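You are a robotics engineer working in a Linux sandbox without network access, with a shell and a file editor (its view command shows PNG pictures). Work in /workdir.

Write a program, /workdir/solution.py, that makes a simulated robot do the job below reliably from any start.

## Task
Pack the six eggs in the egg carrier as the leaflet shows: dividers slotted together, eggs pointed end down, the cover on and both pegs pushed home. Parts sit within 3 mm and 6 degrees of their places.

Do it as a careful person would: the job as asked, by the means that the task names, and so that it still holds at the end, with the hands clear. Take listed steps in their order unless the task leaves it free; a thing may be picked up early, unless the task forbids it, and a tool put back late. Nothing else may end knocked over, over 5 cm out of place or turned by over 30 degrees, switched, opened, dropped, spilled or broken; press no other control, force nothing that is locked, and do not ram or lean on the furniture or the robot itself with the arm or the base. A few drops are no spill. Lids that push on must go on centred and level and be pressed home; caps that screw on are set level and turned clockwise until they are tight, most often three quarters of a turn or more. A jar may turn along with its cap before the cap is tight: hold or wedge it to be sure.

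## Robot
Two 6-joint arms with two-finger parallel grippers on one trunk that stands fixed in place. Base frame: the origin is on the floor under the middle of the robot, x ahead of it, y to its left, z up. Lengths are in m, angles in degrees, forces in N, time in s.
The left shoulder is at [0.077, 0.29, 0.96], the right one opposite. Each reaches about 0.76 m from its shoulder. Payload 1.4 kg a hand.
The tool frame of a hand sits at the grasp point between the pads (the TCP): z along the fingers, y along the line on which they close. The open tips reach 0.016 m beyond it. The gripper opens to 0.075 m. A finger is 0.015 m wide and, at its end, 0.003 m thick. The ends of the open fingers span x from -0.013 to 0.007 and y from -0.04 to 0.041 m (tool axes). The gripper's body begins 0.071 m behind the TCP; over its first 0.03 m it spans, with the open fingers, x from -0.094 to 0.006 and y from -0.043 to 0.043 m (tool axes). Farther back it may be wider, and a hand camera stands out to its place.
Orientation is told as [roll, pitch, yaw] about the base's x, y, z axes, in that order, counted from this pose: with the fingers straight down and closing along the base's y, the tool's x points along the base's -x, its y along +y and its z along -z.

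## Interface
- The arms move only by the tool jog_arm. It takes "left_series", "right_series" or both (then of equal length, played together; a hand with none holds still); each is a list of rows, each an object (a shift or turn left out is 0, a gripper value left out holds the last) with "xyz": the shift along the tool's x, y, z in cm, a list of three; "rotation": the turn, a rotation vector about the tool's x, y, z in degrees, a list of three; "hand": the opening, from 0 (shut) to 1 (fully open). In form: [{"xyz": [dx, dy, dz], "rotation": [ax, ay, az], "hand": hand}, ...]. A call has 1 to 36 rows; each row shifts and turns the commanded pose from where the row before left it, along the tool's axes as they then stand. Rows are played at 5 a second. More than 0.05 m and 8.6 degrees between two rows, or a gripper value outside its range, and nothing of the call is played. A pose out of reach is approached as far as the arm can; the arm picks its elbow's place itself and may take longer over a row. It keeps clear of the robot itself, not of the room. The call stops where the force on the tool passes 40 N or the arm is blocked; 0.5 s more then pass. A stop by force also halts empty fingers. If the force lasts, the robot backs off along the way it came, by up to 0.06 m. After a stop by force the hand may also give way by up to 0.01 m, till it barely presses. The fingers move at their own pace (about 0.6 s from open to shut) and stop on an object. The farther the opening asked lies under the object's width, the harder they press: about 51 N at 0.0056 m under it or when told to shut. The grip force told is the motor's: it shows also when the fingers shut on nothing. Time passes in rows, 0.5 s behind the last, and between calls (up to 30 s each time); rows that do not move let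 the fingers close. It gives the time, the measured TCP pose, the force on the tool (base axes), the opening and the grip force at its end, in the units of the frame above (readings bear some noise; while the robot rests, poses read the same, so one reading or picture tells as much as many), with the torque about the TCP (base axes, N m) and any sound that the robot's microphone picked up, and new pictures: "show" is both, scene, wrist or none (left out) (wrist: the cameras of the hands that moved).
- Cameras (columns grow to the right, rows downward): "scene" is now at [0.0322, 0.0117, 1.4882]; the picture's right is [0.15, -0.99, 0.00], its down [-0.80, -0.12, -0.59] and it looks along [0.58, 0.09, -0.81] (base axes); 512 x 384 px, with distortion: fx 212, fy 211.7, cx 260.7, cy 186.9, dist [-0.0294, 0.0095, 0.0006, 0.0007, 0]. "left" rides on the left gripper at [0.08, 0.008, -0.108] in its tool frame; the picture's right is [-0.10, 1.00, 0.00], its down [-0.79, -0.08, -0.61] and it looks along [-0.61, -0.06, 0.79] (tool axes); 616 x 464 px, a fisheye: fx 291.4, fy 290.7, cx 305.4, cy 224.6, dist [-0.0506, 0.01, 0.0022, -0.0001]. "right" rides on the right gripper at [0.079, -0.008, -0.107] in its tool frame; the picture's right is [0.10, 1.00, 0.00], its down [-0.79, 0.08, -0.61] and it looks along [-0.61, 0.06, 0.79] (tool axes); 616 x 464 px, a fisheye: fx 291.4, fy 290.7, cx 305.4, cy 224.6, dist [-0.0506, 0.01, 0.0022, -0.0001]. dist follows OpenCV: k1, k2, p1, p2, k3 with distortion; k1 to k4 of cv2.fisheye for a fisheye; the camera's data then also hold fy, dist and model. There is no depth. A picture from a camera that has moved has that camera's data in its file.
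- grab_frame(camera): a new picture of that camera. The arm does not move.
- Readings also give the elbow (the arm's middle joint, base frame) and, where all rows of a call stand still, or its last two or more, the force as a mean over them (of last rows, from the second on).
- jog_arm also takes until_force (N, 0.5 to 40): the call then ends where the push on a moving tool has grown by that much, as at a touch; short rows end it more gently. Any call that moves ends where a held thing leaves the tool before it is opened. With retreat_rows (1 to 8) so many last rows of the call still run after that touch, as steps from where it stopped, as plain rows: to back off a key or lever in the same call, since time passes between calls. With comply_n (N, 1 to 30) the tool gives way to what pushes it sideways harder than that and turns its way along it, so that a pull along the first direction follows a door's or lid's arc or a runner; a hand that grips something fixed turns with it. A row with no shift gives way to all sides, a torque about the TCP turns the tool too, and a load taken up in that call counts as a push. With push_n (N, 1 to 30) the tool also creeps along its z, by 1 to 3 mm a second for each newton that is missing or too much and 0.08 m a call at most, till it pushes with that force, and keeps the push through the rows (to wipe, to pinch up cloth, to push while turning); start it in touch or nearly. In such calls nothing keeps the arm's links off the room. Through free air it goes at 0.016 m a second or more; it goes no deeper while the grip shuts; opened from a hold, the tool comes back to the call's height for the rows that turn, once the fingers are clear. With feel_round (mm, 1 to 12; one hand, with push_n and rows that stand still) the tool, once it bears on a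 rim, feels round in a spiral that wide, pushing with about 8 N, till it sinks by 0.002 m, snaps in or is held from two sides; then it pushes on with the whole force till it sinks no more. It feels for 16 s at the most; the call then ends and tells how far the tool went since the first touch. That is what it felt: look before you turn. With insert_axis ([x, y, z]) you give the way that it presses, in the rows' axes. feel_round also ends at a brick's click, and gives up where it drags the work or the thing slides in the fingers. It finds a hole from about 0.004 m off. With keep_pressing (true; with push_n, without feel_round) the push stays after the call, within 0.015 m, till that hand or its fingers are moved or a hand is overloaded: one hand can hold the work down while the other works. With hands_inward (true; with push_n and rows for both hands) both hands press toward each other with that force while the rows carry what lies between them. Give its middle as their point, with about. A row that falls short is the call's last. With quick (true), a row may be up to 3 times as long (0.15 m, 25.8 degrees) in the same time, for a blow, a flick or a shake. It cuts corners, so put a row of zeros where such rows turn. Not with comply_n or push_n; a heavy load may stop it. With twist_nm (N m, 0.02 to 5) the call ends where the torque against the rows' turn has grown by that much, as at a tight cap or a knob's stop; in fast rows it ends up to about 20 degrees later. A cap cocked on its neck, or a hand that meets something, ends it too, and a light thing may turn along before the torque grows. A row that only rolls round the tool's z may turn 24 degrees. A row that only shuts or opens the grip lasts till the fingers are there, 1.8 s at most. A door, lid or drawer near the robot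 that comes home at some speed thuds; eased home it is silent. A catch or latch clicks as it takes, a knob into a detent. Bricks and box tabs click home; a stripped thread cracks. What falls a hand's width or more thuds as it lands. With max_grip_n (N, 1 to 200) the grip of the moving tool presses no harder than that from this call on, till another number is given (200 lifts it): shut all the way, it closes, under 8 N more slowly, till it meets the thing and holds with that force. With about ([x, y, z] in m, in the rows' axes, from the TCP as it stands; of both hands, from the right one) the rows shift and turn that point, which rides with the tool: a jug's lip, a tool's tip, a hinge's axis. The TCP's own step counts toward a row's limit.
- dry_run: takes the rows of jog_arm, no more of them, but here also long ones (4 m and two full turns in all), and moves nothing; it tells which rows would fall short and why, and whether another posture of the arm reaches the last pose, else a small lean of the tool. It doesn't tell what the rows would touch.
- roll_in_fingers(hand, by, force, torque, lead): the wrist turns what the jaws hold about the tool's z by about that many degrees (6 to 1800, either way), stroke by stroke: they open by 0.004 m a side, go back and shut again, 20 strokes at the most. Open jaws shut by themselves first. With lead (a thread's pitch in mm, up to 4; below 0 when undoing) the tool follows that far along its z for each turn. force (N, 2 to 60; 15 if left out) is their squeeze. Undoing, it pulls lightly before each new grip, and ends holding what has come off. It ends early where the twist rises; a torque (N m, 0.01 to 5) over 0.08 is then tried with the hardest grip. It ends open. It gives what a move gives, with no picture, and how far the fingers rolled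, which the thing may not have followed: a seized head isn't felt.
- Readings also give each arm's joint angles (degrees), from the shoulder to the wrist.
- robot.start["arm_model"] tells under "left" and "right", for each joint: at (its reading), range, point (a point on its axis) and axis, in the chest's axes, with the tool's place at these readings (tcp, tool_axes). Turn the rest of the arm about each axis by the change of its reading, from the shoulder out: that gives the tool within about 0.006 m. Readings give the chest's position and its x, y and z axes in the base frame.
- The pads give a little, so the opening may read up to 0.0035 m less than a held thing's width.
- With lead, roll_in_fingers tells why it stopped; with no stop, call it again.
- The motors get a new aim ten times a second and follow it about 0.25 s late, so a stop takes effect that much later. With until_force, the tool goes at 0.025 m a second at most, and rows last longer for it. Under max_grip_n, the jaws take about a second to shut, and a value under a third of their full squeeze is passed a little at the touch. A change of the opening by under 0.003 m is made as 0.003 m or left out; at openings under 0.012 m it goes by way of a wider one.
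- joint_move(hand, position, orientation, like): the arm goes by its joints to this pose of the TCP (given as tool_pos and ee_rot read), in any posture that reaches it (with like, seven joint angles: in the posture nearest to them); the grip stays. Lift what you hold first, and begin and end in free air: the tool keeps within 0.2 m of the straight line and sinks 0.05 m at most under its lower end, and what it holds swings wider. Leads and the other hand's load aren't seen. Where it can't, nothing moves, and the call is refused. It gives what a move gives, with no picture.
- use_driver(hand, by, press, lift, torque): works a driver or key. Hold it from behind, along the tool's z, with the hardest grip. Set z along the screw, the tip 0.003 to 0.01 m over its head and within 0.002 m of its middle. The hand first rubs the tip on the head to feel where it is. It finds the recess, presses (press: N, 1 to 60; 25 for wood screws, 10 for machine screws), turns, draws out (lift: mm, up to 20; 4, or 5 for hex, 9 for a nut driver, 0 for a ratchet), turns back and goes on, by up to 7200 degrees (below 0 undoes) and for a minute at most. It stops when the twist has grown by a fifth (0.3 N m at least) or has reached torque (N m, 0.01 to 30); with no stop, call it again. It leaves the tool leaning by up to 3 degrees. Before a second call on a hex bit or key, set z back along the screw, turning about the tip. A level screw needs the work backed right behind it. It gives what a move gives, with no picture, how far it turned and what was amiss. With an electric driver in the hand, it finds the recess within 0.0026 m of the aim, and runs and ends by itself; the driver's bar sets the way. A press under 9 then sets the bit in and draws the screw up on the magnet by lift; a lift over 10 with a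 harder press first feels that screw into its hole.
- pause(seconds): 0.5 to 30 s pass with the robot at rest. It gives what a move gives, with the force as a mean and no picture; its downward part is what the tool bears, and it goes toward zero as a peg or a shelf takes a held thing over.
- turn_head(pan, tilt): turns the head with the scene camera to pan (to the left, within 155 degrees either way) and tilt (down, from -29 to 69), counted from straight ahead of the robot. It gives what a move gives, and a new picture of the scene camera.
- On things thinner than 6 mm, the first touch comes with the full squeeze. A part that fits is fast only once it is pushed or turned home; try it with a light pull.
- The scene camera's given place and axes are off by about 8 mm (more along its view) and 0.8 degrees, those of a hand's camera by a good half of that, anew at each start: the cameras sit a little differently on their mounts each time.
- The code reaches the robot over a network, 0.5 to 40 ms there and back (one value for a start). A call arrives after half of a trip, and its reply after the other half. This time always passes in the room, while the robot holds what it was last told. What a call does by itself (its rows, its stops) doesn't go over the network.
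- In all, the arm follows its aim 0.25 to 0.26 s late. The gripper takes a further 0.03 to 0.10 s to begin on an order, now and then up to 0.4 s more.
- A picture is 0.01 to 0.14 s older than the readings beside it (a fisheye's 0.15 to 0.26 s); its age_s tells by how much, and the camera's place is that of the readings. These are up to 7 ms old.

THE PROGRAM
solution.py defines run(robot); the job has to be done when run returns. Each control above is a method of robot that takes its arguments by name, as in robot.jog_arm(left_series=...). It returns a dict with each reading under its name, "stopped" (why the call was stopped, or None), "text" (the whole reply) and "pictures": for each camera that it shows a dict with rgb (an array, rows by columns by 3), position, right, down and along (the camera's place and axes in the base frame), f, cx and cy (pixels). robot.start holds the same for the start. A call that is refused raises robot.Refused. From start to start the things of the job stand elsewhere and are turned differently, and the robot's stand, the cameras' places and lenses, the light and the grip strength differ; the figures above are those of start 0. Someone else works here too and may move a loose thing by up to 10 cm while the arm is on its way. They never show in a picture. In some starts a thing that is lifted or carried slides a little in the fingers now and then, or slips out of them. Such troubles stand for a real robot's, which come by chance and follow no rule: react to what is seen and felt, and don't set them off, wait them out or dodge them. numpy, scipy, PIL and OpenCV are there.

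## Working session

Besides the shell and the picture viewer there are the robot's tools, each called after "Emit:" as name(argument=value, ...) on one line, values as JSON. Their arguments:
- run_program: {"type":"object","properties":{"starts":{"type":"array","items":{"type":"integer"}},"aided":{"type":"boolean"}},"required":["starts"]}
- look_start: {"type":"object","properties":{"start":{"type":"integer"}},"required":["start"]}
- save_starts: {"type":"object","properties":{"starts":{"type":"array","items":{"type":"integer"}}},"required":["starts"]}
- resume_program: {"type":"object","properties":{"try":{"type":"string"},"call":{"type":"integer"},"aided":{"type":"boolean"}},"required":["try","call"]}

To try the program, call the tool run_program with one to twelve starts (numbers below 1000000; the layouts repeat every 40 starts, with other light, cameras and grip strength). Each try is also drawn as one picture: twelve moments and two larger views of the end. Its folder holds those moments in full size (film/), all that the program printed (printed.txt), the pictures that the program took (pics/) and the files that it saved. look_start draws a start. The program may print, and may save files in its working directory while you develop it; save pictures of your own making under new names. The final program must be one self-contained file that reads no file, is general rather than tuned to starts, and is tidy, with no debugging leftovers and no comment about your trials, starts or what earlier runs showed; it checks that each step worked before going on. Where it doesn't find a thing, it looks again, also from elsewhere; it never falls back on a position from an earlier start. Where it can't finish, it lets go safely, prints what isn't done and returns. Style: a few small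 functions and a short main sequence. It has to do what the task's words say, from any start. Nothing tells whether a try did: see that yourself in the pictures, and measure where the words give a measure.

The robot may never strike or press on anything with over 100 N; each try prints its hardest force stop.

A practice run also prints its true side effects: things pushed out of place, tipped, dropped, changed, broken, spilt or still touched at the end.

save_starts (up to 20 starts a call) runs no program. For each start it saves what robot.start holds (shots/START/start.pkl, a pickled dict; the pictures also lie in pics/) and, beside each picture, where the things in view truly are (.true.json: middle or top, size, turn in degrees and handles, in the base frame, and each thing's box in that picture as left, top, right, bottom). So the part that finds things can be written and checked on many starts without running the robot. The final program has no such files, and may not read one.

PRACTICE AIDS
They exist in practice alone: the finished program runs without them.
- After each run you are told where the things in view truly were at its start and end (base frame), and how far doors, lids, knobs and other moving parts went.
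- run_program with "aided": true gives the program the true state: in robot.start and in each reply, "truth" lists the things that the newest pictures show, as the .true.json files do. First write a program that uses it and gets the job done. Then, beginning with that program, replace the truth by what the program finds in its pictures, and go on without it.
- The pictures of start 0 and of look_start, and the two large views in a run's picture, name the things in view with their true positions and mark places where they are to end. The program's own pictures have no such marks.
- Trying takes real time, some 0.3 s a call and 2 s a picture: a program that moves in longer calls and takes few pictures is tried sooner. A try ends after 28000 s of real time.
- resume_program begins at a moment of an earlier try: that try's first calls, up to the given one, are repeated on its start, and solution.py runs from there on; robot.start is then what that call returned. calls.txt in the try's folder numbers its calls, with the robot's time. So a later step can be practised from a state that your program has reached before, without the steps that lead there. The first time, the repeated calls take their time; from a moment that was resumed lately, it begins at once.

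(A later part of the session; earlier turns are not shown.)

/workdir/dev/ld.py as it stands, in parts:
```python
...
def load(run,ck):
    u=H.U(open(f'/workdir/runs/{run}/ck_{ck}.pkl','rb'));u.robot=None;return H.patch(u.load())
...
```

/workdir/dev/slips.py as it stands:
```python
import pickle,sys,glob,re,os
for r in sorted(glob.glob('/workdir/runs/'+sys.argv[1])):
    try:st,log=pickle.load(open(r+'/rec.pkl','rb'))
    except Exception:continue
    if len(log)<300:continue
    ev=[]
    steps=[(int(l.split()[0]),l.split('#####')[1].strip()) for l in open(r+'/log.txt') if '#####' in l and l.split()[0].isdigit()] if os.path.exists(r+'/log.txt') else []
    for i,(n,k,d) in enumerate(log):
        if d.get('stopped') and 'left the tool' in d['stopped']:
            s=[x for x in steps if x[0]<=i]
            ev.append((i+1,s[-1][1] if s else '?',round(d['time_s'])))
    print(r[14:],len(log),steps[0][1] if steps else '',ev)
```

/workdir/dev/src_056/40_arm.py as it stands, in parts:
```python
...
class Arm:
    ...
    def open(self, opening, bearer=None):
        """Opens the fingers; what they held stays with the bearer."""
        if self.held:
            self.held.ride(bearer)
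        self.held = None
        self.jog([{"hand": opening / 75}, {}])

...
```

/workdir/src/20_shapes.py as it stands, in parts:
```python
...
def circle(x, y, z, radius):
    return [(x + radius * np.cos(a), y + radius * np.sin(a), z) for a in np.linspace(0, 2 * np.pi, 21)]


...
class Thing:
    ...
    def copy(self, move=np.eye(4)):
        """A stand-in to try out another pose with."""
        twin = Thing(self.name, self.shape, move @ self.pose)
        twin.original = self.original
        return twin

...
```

```bash
cd /workdir; cat src/80_steps.py src/90_main.py
```

```text
# ---------------------------------------------------------------- the steps of the job

def drag_plans(cell):
    """Ways for the carrier (as poses, with a cost) to a free place between the tray and the cover, lying crosswise."""
    carrier = cell.carrier
    start = np.r_[carrier.pose[:2, 3], heading(carrier.pose)]
    outline = carrier.shape.points[carrier.shape.points[:, 2] < 45][::6] + (0, 0, 5)
    ticks, plans = np.linspace(0, 1, 25)[:, None], []
    for dx, dy, yaw in product((0, 25), (0, 25, 50), (-115, -90, -65, 65, 90, 115)):
        way = np.array([335 + dx, max(cell.tray.middle[1] + 240, 0) + dy, yaw]) - start
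        way[2] = (way[2] + 180) % 360 - 180
        for pace in ((1, 1, 1), (0.5, 0.5, 2.5), (2, 0.4, 2), (0.4, 2, 2), (2, 2, 0.5))[:5 * (abs(way[2]) < 110)]:
            poses = flat(*(start + way * ticks ** np.array(pace)).T)
            gaps = cell.distance(apply(poses, outline), [carrier, *cell.riders(carrier)]).min(1)
            cost = 60 / max(gaps[3:].min() - 4, 0.01) + (dx + dy) / 15 + abs(abs(yaw) - 90) / 8 + abs(way[2]) / 60
            plans.append((cost + 0.2 * (pace != (1, 1, 1)), poses))
    return sorted(plans, key=lambda plan: plan[0])[:12]


def plan_drag(cell):
    """The best arm, grasp of a post, the post's width in that grasp and way for the carrier."""
    best = (1000, None)
    for (cost, poses), arm, end, yaw in product(drag_plans(cell), cell.free_arms(), (98, -98), range(0, 360, 90)):
        for pitch in (0, 15, 28, 40):
            grasp, width = grips((end, 0, 92), aimed(yaw, pitch)), 10 if yaw % 180 else 28
            total = cost + pitch / 20 + arm.strain(np.r_[poses, shift(z=55.0) @ poses[[0, -1]]] @ grasp).max()
            if total < best[0]:
                best = total, (arm, grasp, width, poses)
    if best[1] is None:
        raise Failed("the carrier cannot be brought within reach")
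    return best[1]


def bring_carrier(cell):
    """Slides the carrier by a post to where both hands reach all of it."""
    arm, grasp, width, poses = plan_drag(cell)
    if norm(between(poses[0], poses[-1]) * (1, 1, 1, 0, 0, 2)) < 30:
        return
    take(cell, arm, cell.carrier, grasp, (width - 4, width + 2), 40, width + 26)
    height = shift(z=cell.carrier.pose[2, 3] - TABLE)
    for pose in poses[2::2]:
        arm.slide(height @ pose @ inv(cell.carrier.local), step=12, tries=0, most=20)
    withdraw(arm, width + 26)
    cell.carrier.pose = level(cell.carrier.pose)
    see(cell, *cell.look(arm), cell.carrier, 16)


def either_way(seat):
    return seat @ turn("z", np.array([0.0, 180.0]))


def divider_way(cell, divider):
    """The way into a divider's seat. The long one swings in past the posts; a short one enters one groove first."""
    if divider.shape is LONG:
        across = np.sign(np.sin(2 * np.radians(heading(cell.carrier.pose) - bearing(cell.right, cell.carrier.middle))))
        return shift(z=np.array([45, 29, 29, -1.5])) @ turn("z", across * np.array([35, 15, 0, 0.0]))
    x, z, lean = np.array([(-2.5, 36, 6), (-2.5, 25.5, 6), (0.7, 25.5, 6), (0.5, 17, 0), (0, -1.5, 0)]).T
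    return shift(x, 0, z) @ turn("y", lean)


def plan_divider(cell, divider, seat):
    """The tool's way out of the rack (relative to the divider there), the divider's pose in the hand, and its seat.

    Far dividers are only reached with the hand rolled. One that cannot lean that far jams in its slot,
    so it is swung up about the rack's edge till its overhanging corner prises it out against the table.
    """
    arm, asides = cell.left, (0,) if divider.shape is LONG else (14, -14)
    yaw, pitch, roll, aside = options((0, 180), (0, 10, 20), range(-26, 27), asides)
    lean, hinge = np.clip(roll, -SLOT_PLAY, SLOT_PLAY), shift(-44.4 * np.sign(aside))
    swing, held = -39 * np.sign(aside) * (roll != lean), grips((aside, 0, 21), aimed(0, pitch, roll - lean))
    swung = [hinge @ turn("y", swing * i / 12) @ inv(hinge) @ held for i in range(13)]
    lifted = [shift(z=lift) @ swung[-1] for lift in range(4, 37, 4)]
    ways = turn("z", yaw) @ turn("x", lean) @ np.array(swung + lifted)
    upright = turn("z", yaw) @ grips((aside, 0, 21), aimed(0, pitch))
    costs = arm.strain(divider.pose @ ways).max(0) + cell.cost(arm, divider.pose @ ways[12], 3, [divider])
    seats, entry = cell.carrier.pose @ either_way(seat), divider_way(cell, divider)[0] @ turn("y", 4.0)
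    costs = costs + 1.5 * np.abs(roll) + np.abs(swing) / 5 + pitch / 5 + [
        cell.cost(arm, flip @ upright, 14, [divider], 60) + arm.strain(flip @ entry @ upright) / 2 for flip in seats]
    flip, best = np.unravel_index(costs.argmin(), costs.shape)
    return cheapest([(costs.min(), ways[:, best], inv(upright[best]), either_way(seat)[flip])], divider)


def draw_divider(cell, arm, divider, way, in_hand):
    """Takes a divider out of the rack. The fingers come down nearly shut, so that they cannot catch the rails."""
    approach(cell, arm, divider, shift(z=5.0) @ way[0], 22)
    arm.open(8)
    arm.slide(divider.pose @ way[0], step=3, tries=3)
    way, prised = divider.pose @ way, not np.allclose(way[0], way[1])
    grab(arm, divider, inv(divider.pose) @ way[0], (0.8, 5.8), 12 if prised else 40)
    divider.local = in_hand
    arm.play(shift(*arm.pose[:3, 3] - way[0, :3, 3]) @ way)
    if arm.has_dropped(40):
        raise Lost(divider)


def fit_divider(cell):
    """Takes the next divider from the rack and slots it into the carrier."""
    slot, divider = next((slot, divider) for slot, divider in enumerate(cell.dividers) if not divider.seated)
    arm, (way, in_hand, seat) = cell.left, plan_divider(cell, divider, DIVIDER_SEATS[slot])
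    if not arm.held:
        draw_divider(cell, arm, divider, way, in_hand)
    put(cell, arm, seat, divider_way(cell, divider), cell.right, (0.6, 0.8, 0))
    withdraw(arm, 14, cell.carrier)
    approve(cell, arm, divider, seat, cell.right)


def egg_opening(cell, egg):
    return 51 if egg.bearer is cell.carrier else 60


def egg_grasps(cell, arm, egg, pitch):
    """An egg that leans in the carrier is taken by its top, with the fingers level and above the dividers."""
    if egg.bearer is cell.carrier:
        yaw, high = options(bearing(arm, egg.middle) + np.arange(-105, 106, 7.5), (14, 17))
        grasps = inv(egg.pose) @ grips(egg.middle, aimed(yaw, pitch)) @ shift(-1.5, 0, -high)
        return grasps, 2 * (high - 14) + 150 * grasps[:, 2, 1] ** 2
    yaw = bearing(arm, egg.middle) - heading(egg.pose) + np.arange(-90, 91, 7.5)
    return grips((0, 0, 31), aimed(yaw, pitch)) @ shift(-1.5, 0, -3.0), 0


def plan_egg(cell, arm, egg, cup):
    plans, seats, opening = [], cup @ turn("z", np.arange(0, 360, 7.5)), egg_opening(cell, egg)
    for pitch in (0, 12, 22, 30, 37, 43)[egg.bearer is not cell.carrier:]:
        grasps, penalty = egg_grasps(cell, arm, egg, pitch)
        costs = picking_cost(cell, arm, egg, grasps, opening) + penalty
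        plans.append(choose(cell, arm, egg, grasps[[costs.argmin()]], seats, (opening, 49), pitch / 15))
    return min(plans, key=lambda plan: plan[0])


def take_egg(cell, arm, egg, grasp):
    take(cell, arm, egg, grasp, (38, 51), 24, egg_opening(cell, egg))
    arm.slide(shift(z=18.0) @ arm.pose, step=7, tries=0)


def plan_turning(cell, arm, egg):
    """A grasp round a fallen egg's waist, and the tool's pose over an empty cup of the tray that rights it most."""
    waist, pitches, back = egg.pose @ shift(z=26.0), range(-30, 51, 10), shift(z=-6.0 if egg.bearer else 0.0)
    tools = grips(waist[:3, 3], aimed(*options(bearing(arm, egg.middle) + np.arange(-100, 101, 10), pitches)))
    grasps = inv(egg.pose) @ tools @ back
    costs = picking_cost(cell, arm, egg, grasps, egg_opening(cell, egg)) + 150 * grasps[:, 2, 1] ** 2
    cups = apply(cell.tray.pose, TRAY_CUPS + (0, 0, 26))
    cups = cups[cell.distance(cups, [egg, cell.tray]) > 25]
    yaws = np.arange(-60, 61, 30)
    ends = np.concatenate([grips(cup, aimed(*options(bearing(arm, cup) + yaws, pitches))) for cup in cups]) @ back
    costs = costs + cell.cost(arm, ends, 60, [egg], 40)[:, None] + tilt(ends[:, None] @ inv(grasps)) / 2
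    end, grasp = np.unravel_index(costs.argmin(), costs.shape)
    return costs.min(), arm, grasps[grasp], ends[end] @ inv(grasps[grasp])


def turn_egg(cell, egg):
    """Takes a fallen egg back to the tray, and stands it there as upright as one move can."""
    arm, grasp, place = cheapest([plan_turning(cell, arm, egg) for arm in cell.arms], egg)
    take_egg(cell, arm, egg, grasp)
    egg.origin = None, place
    put_back(cell, arm)
    examine_egg(cell, egg)


def next_egg(cell, cup):
    """The egg that is easiest to put in a cup, and its plan. One that lies awkwardly goes by way of the tray."""
    for turns in range(5):
        loose = [egg for egg in cell.loose("egg") if egg.bearer] or cell.loose("egg")
        eggs = {arm: min(loose, key=lambda egg: norm(egg.middle - arm.root) + norm(egg.middle - cell.carrier.middle))
                for arm in [arm for arm in cell.arms if arm.held] or cell.arms}
        plan = min((plan_egg(cell, arm, egg, cup) for arm, egg in eggs.items()), key=lambda plan: plan[0])
        arm, egg = plan[1], eggs[plan[1]]
        if arm.held or (tilt(egg.pose) < 45 and plan[0] < (1000 if egg.bearer else 40 + 25 * turns)):
            return egg, plan
        turn_egg(cell, egg)
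    raise Failed("an egg cannot be stood upright")


def pack_egg(cell):
    """Stands an egg in the farthest empty cup as it stood before, pointed end down."""
    cup = max(cell.vacant("egg", EGG_SEATS), key=lambda cup: norm((cell.carrier.pose @ cup)[:3, 3] - cell.right.root))
    egg, plan = next_egg(cell, cup)
    arm, grasp, seat = cheapest([plan], egg)
    if not arm.held:
        take_egg(cell, arm, egg, grasp)
    put(cell, arm, seat, shift(z=np.array([33, 12, 0.0])))
    withdraw(arm, 51, cell.carrier)
    approve(cell, arm, egg, seat)


def pose_in_carrier(cell, views, egg):
    """How an egg rests in the carrier: standing in its cup, unless lying in some way fits the views much better."""
    standing, fallen = egg.copy(), egg.copy()
    for _ in range(2):
        fit(views, {standing: (egg.pose @ shift(z=EGG_PIVOT), np.array([0.1, 0.1, 0.1, 8, 8, 0.01]))}, cell.things)
    scores = [view.agreement(standing, cell.things) for view in views]
    if max(scores) < 0.8 and confirm_fallen(views, fallen, cell.things, 7, (1.0, 0.1)) > max(*scores, 0.45) + 0.1:
        return inv(cell.carrier.pose) @ (fallen if tilt(fallen.pose) > 15 else standing).pose
    if max(scores) < 0.35:
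        egg.seated = False
        raise Lost(egg)
    return inv(cell.carrier.pose) @ standing.pose


def leaning_eggs(cell):
    """The eggs that lean in their cups, each with its pose there, as both cameras see them from straight above."""
    carrier, views = cell.carrier, []
    for arm, turned in ((cell.right, 60), (cell.left, -60)):
        cell.park(cell.other(arm))
        cell.watch(arm, carrier.middle, bearing(arm, carrier.middle) + turned, 90, 210)
        view, before = *cell.look(arm), carrier.pose
        see(cell, view, carrier, 16)
        fit([view], {carrier: (carrier.pose, CARRIER_DOUBT)}, cell.things)
        for earlier in views:
            earlier.pose = carrier.pose @ inv(before) @ earlier.pose
        views.append(view)
    poses = [(egg, pose_in_carrier(cell, views, egg)) for egg in cell.all("egg")]
    return [(egg, pose) for egg, pose in poses if tilt(pose) > 4.2]


def straighten_eggs(cell):
    """Takes up each egg that leans, and stands it upright."""
    while cell.loose("egg"):
        pack_egg(cell)
    for _ in range(4):
        leaning = leaning_eggs(cell)
        if not leaning:
            return
        for egg, pose in leaning:
            egg.seated, egg.local = False, pose
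            pack_egg(cell)


def plan_cover(cell):
    yaw, pitch = options((0, 180), (0, 10, 20, -10))
    grasps, seats = grips((0, 0, 46), aimed(yaw, pitch)), either_way(COVER_SEAT)
    return cheapest([choose(cell, cell.left, cell.cover, grasps, seats, (40, 35), np.abs(pitch) / 10)], cell.cover)


def fit_cover(cell):
    """Lowers the cover over the posts. Once on them it just sinks, since a jerk would make the eggs lean."""
    arm, grasp, seat = plan_cover(cell)
    if not arm.held:
        take(cell, arm, cell.cover, grasp, (12, 18), 45, 40)
        arm.slide(shift(z=25.0) @ arm.pose, tries=0)
    put(cell, arm, seat, shift(z=np.array([66, 40, 33, 24.0])), cell.right, (1.3, 0, 0))
    arm.slide(shift(z=(cell.carrier.pose @ seat - cell.cover.pose)[2, 3] - 1) @ arm.pose, step=2.5, tries=0, most=6)
    withdraw(arm, 35)
    approve(cell, arm, cell.cover, seat, cell.right)
    cell.carrier.shape = COVERED
    cell.things = [thing for thing in cell.things if thing.bearer is not cell.carrier]


def peg_grasps(askew, pitches):
    """Grasps of a peg's head, across it or lengthwise above the shank, and a penalty for each."""
    side, askew, pitch = options((0, 90, 180, 270), askew, pitches)
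    lengthwise = side % 180 > 0
    height = 3.5 + 5.5 * lengthwise + 10 * np.sin(np.radians(pitch)) + 7.6 * np.cos(np.radians(pitch))
    grasps = grips((-17 + lengthwise, 0, height), aimed(side + askew, pitch))
    return grasps, 2 * lengthwise + np.abs(askew) / 4 + (pitch / 20) ** 2


def any_peg_grasps():
    return peg_grasps((0, -14, 14, -28, 28), (0, 12, 22, 32, 42, 51))


def beyond_grasp(cell, peg):
    grasps, _ = any_peg_grasps()
    return not peg.bearer and min(picking_cost(cell, arm, peg, grasps, 38).min() for arm in cell.arms) > 25


def rake_peg(cell, peg):
    """Draws a peg nearer with the shut fingers, which reach farthest when the hand lies on its side."""
    arm = min(cell.arms, key=lambda arm: norm(peg.middle - arm.root))
    outward = flat(*peg.pose[:2, 3], bearing(arm, peg.middle))
    beyond, side = options(range(-4, 13, 2), (-1, 1))
    hooks = outward @ shift(beyond, 0, 7) @ aimed(-10 * side, 63) @ turn("z", 75 * side) @ shift(z=-14.0)
    pull = outward @ shift(-80.0) @ inv(outward)
    costs = cell.cost(arm, hooks, 0, [peg], 30) + cell.cost(arm, pull @ hooks, 0, [peg], 30) - 2 * beyond
    hook, = cheapest([(costs.min(), hooks[costs.argmin()])], peg)
    approach(cell, arm, peg, inv(peg.pose) @ shift(z=20.0) @ hook, 0)
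    arm.slide(shift(z=-22.0) @ arm.pose, step=4, tries=2, most=7)
    arm.slide(pull @ arm.pose, tries=0, most=7)
    withdraw(arm, 30)
    peg.pose = pull @ peg.pose
    refind(cell, peg)


def plan_peg(cell, peg, grasps, seats, openings, penalty):
    arms = [peg.bearer] if peg.bearer in cell.arms else cell.arms
    return min((choose(cell, arm, peg, grasps, seats, openings, penalty) for arm in arms), key=lambda plan: plan[0])


def plan_entry(cell, peg, entry):
    grasps, penalty = peg_grasps((0,), (0, 12, 22))
    return plan_peg(cell, peg, grasps, entry[None], (34, 24), penalty)


def plan_relay(cell, peg, entry):
    """A way to lay the peg on the cover such that one of the hands can put it in from there."""
    x, y, yaw = options((-50, 50), (-42, 42), range(0, 360, 30))
    seats = shift(x, y, 78.0) @ turn("z", yaw)
    grasps, penalty = any_peg_grasps()
    later = [[plan_entry(cell, peg.copy(cell.carrier.pose @ seat @ inv(peg.pose)), entry)[0]] for seat in seats]
    return plan_peg(cell, peg, grasps, seats, (38, 26), penalty + later)


def enter_peg(cell, peg, entry):
    """Puts a peg's tip through a post. One that lies awkwardly is first laid on the cover and taken anew."""
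    for relay in (True, False)[int(plan_entry(cell, peg, entry)[0] < 20):]:
        plan = plan_relay if relay else plan_entry
        arm, grasp, seat = cheapest([plan(cell, peg, entry)], peg)
        if not arm.held:
            take(cell, arm, peg, grasp, (10, 20), 25, 36)
            arm.slide(raised(arm.pose, 25.0), step=7, tries=0)
            arm, _, seat = cheapest([plan(cell, peg, entry)], peg)
        way = [(0, 14), (0, 0.5)] if relay else [(-24, 12), (-22, 0.6), (-10, 0.6), (0, 0.6)]
        put(cell, arm, seat, [shift(x, 0, z) for x, z in way], None, (0, 0.7, -0.4))
        withdraw(arm, arm.width + 8, cell.carrier)
        inspect(cell, arm, peg, None, 8)


def plan_pinch(cell, peg, home):
    yaw, pitch = options((90, 270), (0, 10, 20, 30))
    height = 14 + 10 * np.sin(np.radians(pitch)) + 7.6 * np.cos(np.radians(pitch))
    pinches = home @ grips((-15, 0, height), aimed(yaw, pitch))
    costs = np.array([cell.cost(arm, cell.carrier.pose @ pinches, 74, [peg], 45) + pitch / 10 for arm in cell.arms])
    arm, best = np.unravel_index(costs.argmin(), costs.shape)
    return cheapest([(costs.min(), cell.arms[arm], pinches[best])], peg)


def push_peg_home(cell, peg, home):
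    """Squeezes the peg's head against its post, so that the carrier is not pushed about."""
    arm, pinch = plan_pinch(cell, peg, home)
    for _ in range(3):
        approach(cell, arm, cell.carrier, pinch, 75)
        arm.shut(60)
        span = arm.width
        withdraw(arm, span + 20)
        if 24 < span < 29.5:
            peg.local = home
            return approve(cell, arm, peg, home)
        pinch = shift(z=2.0 if span > 24 else -2.0) @ pinch
    raise Lost(peg)


def is_begun(peg, home):
    """Whether a peg's tip is already in the post."""
    return norm(between(home @ shift(-9.0), peg.pose) * (1, 1, 1, 0.5, 0.5, 0.5)) < 14


def fit_peg(cell):
    """Puts the next peg into the post that suits it best, and pushes it home."""
    peg = min(cell.loose("peg"), key=lambda peg: (peg.bearer is None, norm(peg.middle - cell.right.root)))
    for _ in range(3):
        if beyond_grasp(cell, peg):
            rake_peg(cell, peg)
    seats = cell.vacant("peg", PEG_SEATS)
    begun = [seat for seat in seats if is_begun(peg, cell.carrier.pose @ seat)]
    seat = begun[0] if begun else min(seats, key=lambda seat: plan_entry(cell, peg, seat @ shift(-15.0))[0])
    if peg.bearer in cell.arms or not begun:
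        enter_peg(cell, peg, seat @ shift(-15.0))
    push_peg_home(cell, peg, seat)


def check_pegs(cell):
    """Looks at both pegs once more, and pushes home one that has crept out."""
    while cell.loose("peg"):
        fit_peg(cell)
    for peg in cell.all("peg"):
        arm, seat = min(cell.arms, key=lambda arm: norm(peg.middle - arm.root)), peg.local
        cell.park(cell.other(arm))
        cell.watch(arm, cell.carrier.middle + (peg.middle - cell.carrier.middle) / 2, None, 80, 230)
        peg.seated = False
        inspect(cell, arm, peg, None, 12)
        if sits(cell, peg, seat, arm):
            peg.seated, peg.local = True, seat
        else:
            fit_peg(cell)


# ---------------------------------------------------------------- the job

STEPS = [("finding the parts", survey), ("bringing the carrier near", bring_carrier),
         *[(f"divider {n} of 3", fit_divider) for n in (1, 2, 3)], *[(f"egg {n} of 6", pack_egg) for n in range(1, 7)],
         ("standing the eggs upright", straighten_eggs), ("the cover", fit_cover),
         *[(f"peg {n} of 2", fit_peg) for n in (1, 2)], ("checking the pegs", check_pegs)]


def clear_hands(cell):
    """Lifts the hands off whatever they touch. Returns the thing that one of them has lost or let go, if any."""
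    lost = None
    for arm in cell.arms:
        if arm.has_dropped() or (arm.held and arm.held is cell.carrier):
            lost = arm.held
            withdraw(arm, arm.width + 12)
            fall(lost)
        elif arm.pose[2, 3] < TABLE + 130:
            arm.relax()
            arm.slide(raised(arm.pose, 40.0), step=7, tries=0)
    return lost


def fall(thing):
    """Supposes that a thing has fallen straight down, or back into its place if that is near."""
    place = Thing(thing.name, thing.shape, thing.origin[1], thing.origin[0])
    near = norm((place.middle - thing.middle)[:2]) < 25
    thing.bearer, thing.local = thing.origin if near else (None, level(thing.pose))


def recover(cell, trouble):
    """Finds out anew where things are. A thing that has been held through several setbacks is set down."""
    lost = clear_hands(cell) or (trouble.thing if isinstance(trouble, Lost) else None)
    for arm in cell.arms:
        if arm.held and cell.setbacks % 3 == 0:
            put_back(cell, arm)
    if lost and lost.bearer not in cell.arms:
        refind(cell, lost)
    if lost and lost is cell.carrier:
        bring_carrier(cell)


def complete(cell, step):
    """Does a step; after trouble it looks again and takes the step up from where things then are."""
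    trouble = None
    for cell.setbacks in range(8):
        try:
            if trouble:
                recover(cell, trouble)
            return step(cell)
        except (Failed, cell.robot.Refused) as new:
            trouble = new
    raise Failed(trouble)


def finish(cell):
    """Sets down whatever is still held and takes the hands away."""
    clear_hands(cell)
    for arm in sorted(cell.arms, key=lambda arm: arm.held is None):
        if arm.held:
            put_back(cell, arm)
        cell.park(arm)


def run(robot):
    cell, left = Cell(robot), list(STEPS)
    try:
        while left:
            complete(cell, left[0][1])
            left.pop(0)
    except Exception as trouble:
        print(f"Not done: {', '.join(name for name, _ in left)} ({trouble}).")
    try:
        complete(cell, finish)
    except Failed as trouble:
        print(f"The hands are not clear ({trouble}).")
```

```bash
cd /workdir; cat > /tmp/p.py <<'E'
import pickle,numpy as np
st,log=pickle.load(open('/workdir/runs/061_start131/rec.pkl','rb'))
for i,(n,k,d) in enumerate(log):
    if not 796<=i+1<=819 or 'right_width' not in d:continue
    p=np.array(d['right_tool_pos'])*1000
    T=[t for t in d.get('truth') or [] if 'brown' in t['name']]
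    t=min(T,key=lambda t:np.linalg.norm(np.array(t['centre'])*1000-p))
    print(i+1,n,round(d['time_s'],1),p.round(),np.round(d['right_ee_rot']),(np.array(t['centre'])*1000).round(),t['name'],d.get('stopped'),d.get('sound'), len(k.get('right_series') or []))
print([ (t['name'],np.round(np.array(t['centre'])*1000),np.round(np.array(t.get('size',[0]))*1000)) for t in log[810][2]['truth']])
print(log[814][2]['text']);print(log[815][2]['text']);print(log[816][2]['text'])
E
python3 /tmp/p.py; python3 dev/slips.py '06*'; python3 dev/slips.py '05*'
```

```text
796 jog_arm 789.0 [ 471. -151.  785.] [ -0. -21.  22.] [ 472. -150.  774.] brown egg None None 1
797 jog_arm 791.7 [ 471. -151.  785.] [ -1. -21.  22.] [ 472. -150.  774.] brown egg None None 4
798 jog_arm 792.4 [ 471. -151.  787.] [ -1. -21.  22.] [ 472. -150.  775.] brown egg None None 1
799 jog_arm 793.2 [ 469. -152.  795.] [ -1. -20.  22.] [ 470. -151.  783.] brown egg None None 1
800 jog_arm 793.9 [ 470. -152.  803.] [ -1. -21.  22.] [ 470. -150.  791.] brown egg None None 1
801 jog_arm 802.8 [ 469. -153.  809.] [ -1. -21.  22.] [ 469. -151.  798.] brown egg None None 1
802 jog_arm 803.5 [ 464. -150.  812.] [ -1. -21.  25.] [ 464. -150.  800.] brown egg None None 1
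803 jog_arm 804.3 [ 451. -138.  810.] [ -1. -19.  32.] [ 451. -137.  798.] brown egg None None 1
804 jog_arm 805.0 [ 437. -139.  802.] [ -1. -18.  35.] [ 437. -139.  790.] brown egg None None 1
805 jog_arm 805.8 [ 426. -139.  803.] [ -1. -19.  40.] [ 426. -139.  792.] brown egg None None 1
806 jog_arm 806.5 [ 414. -140.  803.] [ -1. -18.  44.] [ 414. -139.  791.] brown egg None None 1
807 jog_arm 807.3 [ 404. -139.  803.] [ -1. -18.  47.] [ 404. -139.  791.] brown egg None None 1
808 jog_arm 808.0 [ 391. -139.  803.] [ -1. -17.  51.] [ 391. -139.  791.] brown egg None None 1
809 jog_arm 809.0 [ 379. -126.  802.] [ -1. -17.  56.] [ 377. -124.  790.] brown egg None None 1
810 jog_arm 809.7 [ 369. -115.  802.] [ -1. -17.  61.] [ 369. -115.  790.] brown egg None None 1
811 jog_arm 810.5 [ 356. -104.  802.] [ -0. -17.  67.] [ 354. -103.  790.] brown egg None None 1
812 jog_arm 811.3 [344. -92. 798.] [ -0. -17.  72.] [343. -92. 786.] brown egg None None 1
813 jog_arm 812.2 [332. -80. 797.] [  0. -16.  77.] [331. -79. 785.] brown egg None None 1
814 jog_arm 813.0 [321. -71. 799.] [  1. -16.  82.] [320. -71. 786.] brown egg None None 1
815 jog_arm 813.7 [311. -57. 804.] [  0. -17.  87.] [309. -56. 789.] brown egg None None 1
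816 jog_arm 815.3 [308. -56. 810.] [  0. -17.  87.] [368.  88. 774.] brown egg stopped in row 1 (right hand): the held thing left the tool; the commanded pose is now the measured one None 1
817 jog_arm 816.6 [309. -57. 810.] [  0. -17.  87.] [368.  88. 774.] brown egg None None 4
818 jog_arm 817.4 [309. -57. 810.] [  0. -17.  87.] [368.  88. 774.] brown egg None None 1
819 jog_arm 818.5 [309. -57. 810.] [  0. -17.  87.] [368.  88. 774.] brown egg None None 2
[('egg carrier', array([337.,  88., 791.]), array([206., 140., 102.])), ('long divider', array([338.,  88., 772.]), array([184.,   3.,  24.])), ('short divider', array([337., 119., 772.]), array([122.,   3.,  24.])), ('short divider', array([337.,  57., 772.]), array([122.,   3.,  24.])), ('brown egg', array([368., 150., 774.]), array([43., 43., 56.])), ('brown egg', array([ 591., -109.,  768.]), array([43., 43., 56.])), ('brown egg', array([306., 150., 774.]), array([43., 43., 56.])), ('brown egg', array([ 354., -103.,  790.]), array([43., 43., 56.])), ('brown egg', array([368.,  88., 774.]), array([43., 43., 56.])), ('brown egg', array([ 472., -225.,  774.]), array([43., 43., 56.])), ('carrier cover', array([408., 390., 768.]), array([252., 140.,  56.])), ('locking peg', array([ 543., -198.,  750.]), array([50., 14., 20.])), ('locking peg', array([ 727., -278.,  750.]), array([50., 14., 20.]))]
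060_start115 1478 finding the parts []
060_start116 1469 finding the parts []
060_start117 346 finding the parts []
060_start118 1441 finding the parts []
060_start119 1513 finding the parts []
060_start120 1786 finding the parts []
060_start121 1482 finding the parts []
060_start122 1591 finding the parts []
060_start123 1396 finding the parts []
060_start124 1482 finding the parts []
060_start125 1633 finding the parts []
060_start126 1525 finding the parts []
061_start127 1489 finding the parts []
061_start128 1466 finding the parts []
061_start129 1442 finding the parts []
061_start130 1512 finding the parts []
061_start131 1069 finding the parts [(816, 'egg 4 of 6', 815)]
061_start132 1644 finding the parts []
061_start133 1524 finding the parts []
061_start134 1390 finding the parts []
061_start135 1690 finding the parts []
061_start137 1597 finding the parts []
061_start138 1703 finding the parts []
061_start157 1631 finding the parts []
050_start0 1903 finding the parts []
050_start10 1526 finding the parts []
050_start11 1612 finding the parts []
050_start12 1667 finding the parts []
050_start13 1612 finding the parts []
050_start14 1430 finding the parts []
050_start15 1547 finding the parts []
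050_start18 1480 finding the parts []
050_start19 1494 finding the parts [(1081, 'the cover', 1103)]
050_start7 1576 finding the parts []
050_start8 1401 finding the parts []
050_start9 1530 finding the parts []
051_start45 1594 finding the parts []
051_start66 1463 finding the parts []
051_start69 1623 finding the parts []
051_start71 1661 finding the parts []
051_start72 1419 finding the parts []
051_start73 1541 finding the parts []
051_start74 1532 finding the parts []
051_start75 1448 finding the parts []
051_start76 1655 finding the parts []
051_start77 1760 finding the parts []
051_start78 1860 finding the parts [(629, 'egg 2 of 6', 687), (985, 'egg 5 of 6', 1044), (1278, 'egg 5 of 6', 1300)]
051_start79 1622 finding the parts []
053_start78 475 egg 5 of 6 []
056_start103 1778 finding the parts []
056_start104 1645 finding the parts []
056_start105 1092 finding the parts []
056_start106 1488 finding the parts []
056_start107 2181 finding the parts []
056_start108 1748 finding the parts []
056_start110 1753 finding the parts []
056_start111 1589 finding the parts []
056_start112 1414 finding the parts []
056_start113 1490 finding the parts []
056_start114 1501 finding the parts []
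056_start136 1522 finding the parts []
057_start105 300 standing the eggs upright []Traceback (most recent call last):
  File "/tmp/p.py", line 10, in <module>
    print(log[814][2]['text']);print(log[815][2]['text']);print(log[816][2]['text'])
          ~~~~~~~~~~~^^^^^^^^
KeyError: 'text'
```

```bash
cd /workdir; ls runs/061_start131 | head -20; ls runs/061_start131/film; python3 - <<'E'
import pickle,numpy as np
st,log=pickle.load(open('/workdir/runs/061_start131/rec.pkl','rb'))
for t in st['truth']: print(t['name'],np.round(np.array(t['centre'])*1000),np.round(np.array(t.get('size',[0]))*1000),t.get('yaw',t.get('turn')))
E
grep -n "#####\|tray" runs/061_start131/log.txt | head -20; cat src/60_survey.py
```

```text
calls.txt
ck_1.pkl
ck_2.pkl
ck_3.pkl
ck_4.pkl
ck_5.pkl
ck_6.pkl
ck_7.pkl
ck_8.pkl
dbg
film
film.png
log.txt
pics
printed.txt
rec.pkl
solution.py
00_0s.png
01_38s.png
02_116s.png
03_165s.png
04_230s.png
05_319s.png
06_490s.png
07_674s.png
08_872s.png
09_1024s.png
10_1226s.png
11_1397s.png
egg carrier [541. 118. 791.] [206. 140. 102.] 73.0
long divider [560. 440. 760.] [184.   3.  24.] -90.0
short divider [610. 440. 760.] [122.   3.  24.] -90.0
short divider [660. 440. 760.] [122.   3.  24.] -90.0
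brown egg [397. -75. 774.] [43. 43. 56.] -90.0
brown egg [ 591. -109.  768.] [43. 43. 56.] 1.0
brown egg [ 397. -150.  774.] [43. 43. 56.] -90.0
brown egg [ 472. -150.  774.] [43. 43. 56.] -90.0
brown egg [ 397. -225.  774.] [43. 43. 56.] -90.0
brown egg [ 472. -225.  774.] [43. 43. 56.] -90.0
carrier cover [408. 390. 768.] [252. 140.  56.] -86.0
locking peg [ 543. -198.  750.] [50. 14. 20.] 92.0
locking peg [ 727. -278.  750.] [50. 14. 20.] 137.0
1:   0  ##### finding the parts
19:  40  ##### bringing the carrier near
43: 101  ##### divider 1 of 3
82: 227  ##### divider 2 of 3
123: 339  ##### divider 3 of 3
162: 428  ##### egg 1 of 6
199: 545  ##### egg 2 of 6
230: 652  ##### egg 3 of 6
260: 766  ##### egg 4 of 6
465:1061  ##### finish


# ---------------------------------------------------------------- finding the parts

# Where the cameras go to see the whole table: x, y, height, yaw and pitch of the tool, and the opening.
LOOKOUTS = {
    "left": [(290, 420, 260, 0, 12, 75), (370, 400, 250, 0, 30, 20), (400, 160, 260, -10, 32, 45),
             (290, 130, 260, -10, 12, 20)],
    "right": [(280, -130, 260, 0, 10, 75), (400, -110, 260, 5, 34, 20), (400, -310, 250, 0, 34, 45),
              (290, -320, 260, 0, 12, 20)],
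}


def scan(cell, arm, turned=0.0):
    """Pictures of an arm's half of the table."""
    cell.park(cell.other(arm))
    views = []
    for x, y, height, yaw, pitch, opening in LOOKOUTS[arm.side]:
        cell.travel(arm, flat(x, y, 0, height) @ aimed(yaw + turned, pitch), None if arm.held else opening)
        views += cell.look(arm)
    return views


def best_views(views, thing, others):
    return sorted(views, key=lambda view: -view.shows(thing, others) ** 3 / norm(thing.middle - view.eye))


def confirm(views, thing, others, reach, slack):
    """Seeks a thing round its pose in the views that show it best; returns how well the best two agree."""
    guess, best = thing.pose, (0.0, thing.pose)
    for first in best_views(views, thing, others)[:2]:
        thing.pose = guess
        score, pose = locate(first, thing, reach, 180, others, slack), thing.pose
        if score > 0.5 and pose[0, 3] > TABLE_EDGE and first.shows(thing, others) > 0.5:
            seconds = [view for view in best_views(views, thing, others) if view is not first][:2]
            again = [locate(view, thing.copy(), 4 * slack[0], 8, others, slack) for view in seconds]
            best = max(best, ((score + max(again)) / 2, pose), key=lambda option: option[0])
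        if best[0] > 0.8:
            break
    thing.pose = best[1]
    return best[0]


def confirm_fallen(views, egg, others, reach, slack):
    """Like confirm, for an egg that may lie or lean in any way and at any height."""
    pair, middle, found = best_views(views, egg, others)[:2], egg.middle, []
    across, seen_from = np.arange(-reach, reach + 1, reach / 7), pair[1].pose
    moves = shift(*options(across, across, np.arange(21, 70, 4) + TABLE - middle[2]))
    for yaw, lean in [(0, 0), *product(range(0, 360, 45), (30, 60)), *product(range(0, 360, 30), (99,))]:
        egg.pose = shift(*middle) @ turn("z", yaw) @ turn("y", lean) @ turn("z", -yaw) @ shift(*-EGG.middle)
        egg.pose = moves[sum(view.match(egg, moves, others) for view in pair).argmax()] @ egg.pose
        centre = egg.pose @ shift(*EGG.middle)
        freedom = {egg: (centre, np.array([4, 4, 4, 15, 15, 0.01])), pair[1]: (centre, np.repeat(slack, 3) / 2)}
        fit(pair, freedom, others)
        scores = [np.mean([view.agreement(egg, others, within) for view in pair]) for within in (1.1, 0.6, 0.3)]
        found.append((sum(scores), scores[0], egg.pose))
        pair[1].pose = seen_from
    _, score, egg.pose = max(found, key=lambda option: option[0])
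    return score


def apart(thing, others):
    """Whether a thing's middle lies outside all the others; it may stand in the tray."""
    return all(other.shape is TRAY or other.distance(thing.middle[None])[0] > 3 for other in others)


def discover(views, name, shape, count, others=(), slack=(3.0, 0.8), judge=confirm):
    """Up to so many things of a shape that the views show, and that are not among the others."""
    found, chosen, size = [], [], min(1.3 * shape.radius, 130)
    things = [Thing(name, shape, flat(x, y)) for x, y in spots(views, shape, size)]
    for thing in [thing for thing in things if apart(thing, others)][:2 * count + 5]:
        if any(other.shape is TRAY and other.distance(thing.pose[None, :3, 3])[0] < 1 for other in others):
            thing.pose = shift(z=EGG_SEAT) @ thing.pose
        found.append((judge(views, thing, others, 0.6 * size, slack), thing))
        chosen = []
        for score, thing in sorted(found, key=lambda option: -option[0]):
            if score > 0.62 and apart(thing, [*others, *(other for _, other in chosen)]):
                chosen.append((score, thing))
        if sum(score > 0.8 for score, _ in chosen) >= count:
            break
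    return [thing for _, thing in chosen[:count]]


def calibrate(cell, views, near, reach, slack):
    """Finds both arms' joint offsets from pictures of the large things. The near views have to agree on the carrier."""
    sightings, things = [], [thing for thing in cell.things if 50 < thing.shape.radius < 200]
    for view, thing in product(views, things):
        trial = thing.copy()
        if view.shows(trial, cell.things) > 0.6 and norm(trial.middle - view.eye) < 700:
            if locate(view, trial, reach, reach / 5, cell.things, slack) > 0.8:
                sightings.append((view, thing, inv(view.pose) @ trial.pose))
    misfits = fit_offsets([cell.left, cell.right], things, sightings) if sightings else []
    agreeing = [view for (view, thing, _), misfit in zip(sightings, misfits) if thing is cell.carrier and misfit < 7]
    if sum(view in agreeing for view in near) < len(near) - 1 or np.median(misfits) > 4:
        raise Failed("the pictures do not agree with each other")
    for view in views:
        view.refresh()


def find(cell, views, name, shape, count, slack=(3.0, 0.8)):
    """Adds so many things of a shape to the cell; takes more pictures from other angles while some are missing."""
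    for turned in (-30, 30, None):
        cell.things += discover(views, name, shape, count - len(cell.all(name)), cell.things, slack)
        if len(cell.all(name)) == count:
            return cell.all(name)[0]
        if turned is None:
            raise Failed(f"{len(cell.all(name))} of {count} found: {name}")
        views += scan(cell, cell.left, turned) + scan(cell, cell.right, turned)


def survey(cell):
    """Calibrates the cameras and the arms, and finds every part."""
    cell.things, views, near = [cell.deck], [], []
    for arm in cell.arms:
        arm.forget_calibration()
        own = scan(cell, arm)
        arm.white = measure_table_colour(own)
        fit_mount(arm, own)
        views += own
    for view in views:
        view.refresh()
    cell.carrier = find(cell, views, "carrier", CARRIER, 1, (10, 3))
    for arm in cell.arms[::-1]:
        cell.park(cell.other(arm))
        for azimuth in (-70, 70):
            cell.watch(arm, cell.carrier.middle, bearing(arm, cell.carrier.middle) + azimuth, 80)
            near += cell.look(arm)
    views += near
    calibrate(cell, views, near, 60, (10, 3))
    cell.cover = find(cell, views, "cover", COVER, 1)
    cell.tray = find(cell, views, "tray", FULL_TRAY, 1)
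    cell.tray.shape = TRAY
    cell.rack = find(cell, views, "rack", FULL_RACK, 1)
    calibrate(cell, views, near, 16, (5, 1.5))
    cell.rack.shape, cell.wall = RACK, cell.tray.middle[1] - TRAY_TO_WALL
    cell.dividers = [Thing("divider", shape, place, cell.rack) for shape, place in RACK_SLOTS]
    cell.things += cell.dividers
    find(cell, views, "egg", EGG, 6)
    find(cell, views, "peg", PEG, 2)


def look_round(cell, place, elevation=65, distance=330):
    """Two pictures of a place from the nearer hand that is free."""
    arm = min(cell.free_arms(), key=lambda arm: norm(place - arm.root))
    cell.park(cell.other(arm))
    views = []
    for azimuth in (-35, 35):
        cell.watch(arm, place, bearing(arm, place) + azimuth, elevation, distance)
        views += cell.look(arm)
    return views


def examine_egg(cell, egg):
    """Sees from near how an egg has come to rest, and whether that is in the carrier."""
    egg.ride(None)
    if confirm_fallen(look_round(cell, egg.middle, 60, 190), egg, cell.things, 14, (3.0, 0.1)) < 0.5:
        raise Lost(egg)
    if (np.abs((inv(cell.carrier.pose) @ shift(*egg.middle))[:2, 3]) < (102, 69)).all():
        egg.ride(cell.carrier)


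def is_gone(cell, views, thing):
    """Whether the views show a thing's place clearly, and the thing is not there."""
    views = [view for view in views if norm(thing.middle - view.eye) < 480 and view.shows(thing, cell.things) > 0.75]
    return bool(views) and all(locate(view, thing.copy(), 12, 8, cell.things, (3, 0.8)) < 0.5 for view in views)


def refind(cell, lost):
    """Seeks a thing that is not where it was, and all else that turns out to be gone: first nearby, then all over."""
    views = look_round(cell, lost.middle)
    if lost.bearer and not is_gone(cell, views, lost):
        return
    missing = [lost] + [thing for thing in cell.things[1:] if thing is not lost and thing.bearer is None
                        and is_gone(cell, views, thing)]
    for turned in (0, 30, None):
        for thing in sorted(missing, key=lambda thing: -thing.shape.radius):
            others = [other for other in cell.things if other not in missing and other.bearer not in missing]
            judge = confirm_fallen if thing.shape is EGG else confirm
            for found in discover(views, thing.name, thing.shape, 1, others, judge=judge):
                flipped = thing.shape.symmetry == 180 and found.pose[:3, 0] @ thing.pose[:3, 0] < 0
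                thing.bearer, thing.local = None, found.pose @ turn("z", 180.0 * flipped)
                missing.remove(thing)
                if thing.shape is EGG:
                    examine_egg(cell, thing)
        if lost not in missing:
            return
        if turned is None:
            raise Failed(f"the {lost.name} cannot be found")
        views += [view for arm in cell.arms for view in scan(cell, arm, turned)]
```

View /workdir/runs/061_start131/film/07_674s.png

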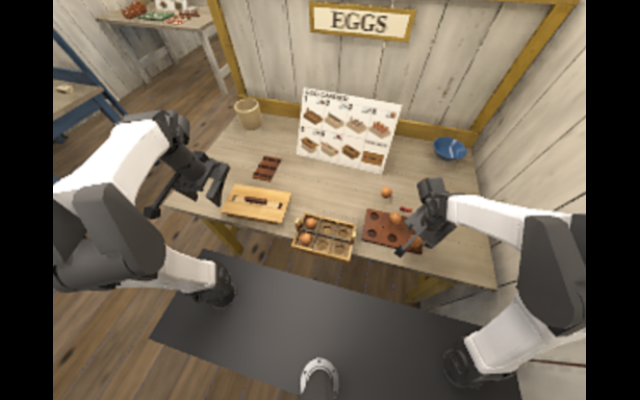

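```bash
cd /workdir; grep -n "TABLE_EDGE\|TRAY_TO_WALL" src/*.py; ls shots | head -50; python3 - <<'E'
import json,glob
f=glob.glob('/workdir/shots/0/pics/*scene.true.json')
print(f)
for t in json.load(open(f[0])):print(t)
E
```

```text
src/10_geometry.py:13:TABLE, TABLE_EDGE = 740.0, 180.0        # the height of the table top, and the least x of its front edge
src/20_shapes.py:134:TRAY_TO_WALL = 350.0    # the side wall stands that far to the right of the tray
src/30_vision.py:233:    score = (score - around) * ((x > TABLE_EDGE) & (x < 800 - shape.radius) & (np.abs(y - 40) < 640))
src/60_survey.py:34:        if score > 0.5 and pose[0, 3] > TABLE_EDGE and first.shows(thing, others) > 0.5:
src/60_survey.py:135:    cell.rack.shape, cell.wall = RACK, cell.tray.middle[1] - TRAY_TO_WALL
0
1
10
11
12
13
14
15
16
17
18
19
2
20
21
22
23
24
25
26
27
28
29
3
30
31
32
33
34
35
36
37
38
39
4
5
6
7
8
9
96
['/workdir/shots/0/pics/000_scene.true.json']
time_s
things
```

```bash
cd /workdir; cat > /tmp/e.py <<'E'
import pickle,numpy as np,json,cv2
out=[];xs=[]
for s in range(40):
    st=pickle.load(open(f'/workdir/shots/{s}/start.pkl','rb'))
    T=json.load(open(f'/workdir/shots/{s}/pics/000_scene.true.json'))['things']
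    eggs=[np.array(t['centre'])*1000 for t in T if 'egg' in t['name'] and 'carrier' not in t['name'] and abs(t['centre'][2]-.774)<.002]
    e=np.array(eggs);tx=(e[:,0].min()+e[:,0].max())/2
    xs.append(round(tx))
    if s%5==1 or s==11:
        p=st['pictures']['scene'];im=p['rgb'][:,:,::-1].copy()
        R=np.array([p['right'],p['down'],p['along']]);c=np.array(p['position'])
        for y in np.arange(-.45,.6,.05):
            q=R@(np.array([(tx-135)/1000,y,.74])-c)
            u=cv2.projectPoints(q[None],np.zeros(3),np.zeros(3),np.array([[p['f'],0,p['cx']],[0,p.get('fy',p['f']),p['cy']],[0,0,1.]]),np.array(p['dist'],float))[0][0,0]
            cv2.circle(im,(int(u[0]),int(u[1])),1,(0,0,255),-1)
        out.append(cv2.resize(im[130:330,100:460],None,fx=1.5,fy=1.5))
print(xs)
cv2.imwrite('/workdir/pics/m.png',np.vstack([np.hstack(out[i:i+2]) for i in range(0,8,2)]))
E
python3 /tmp/e.py
```

```text
[434, 384, 334, 334, 434, 434, 434, 384, 334, 384, 384, 434, 384, 434, 284, 334, 334, 334, 335, 284, 434, 434, 284, 384, 434, 334, 334, 284, 384, 434, 384, 334, 284, 336, 384, 334, 434, 434, 335, 334]
```

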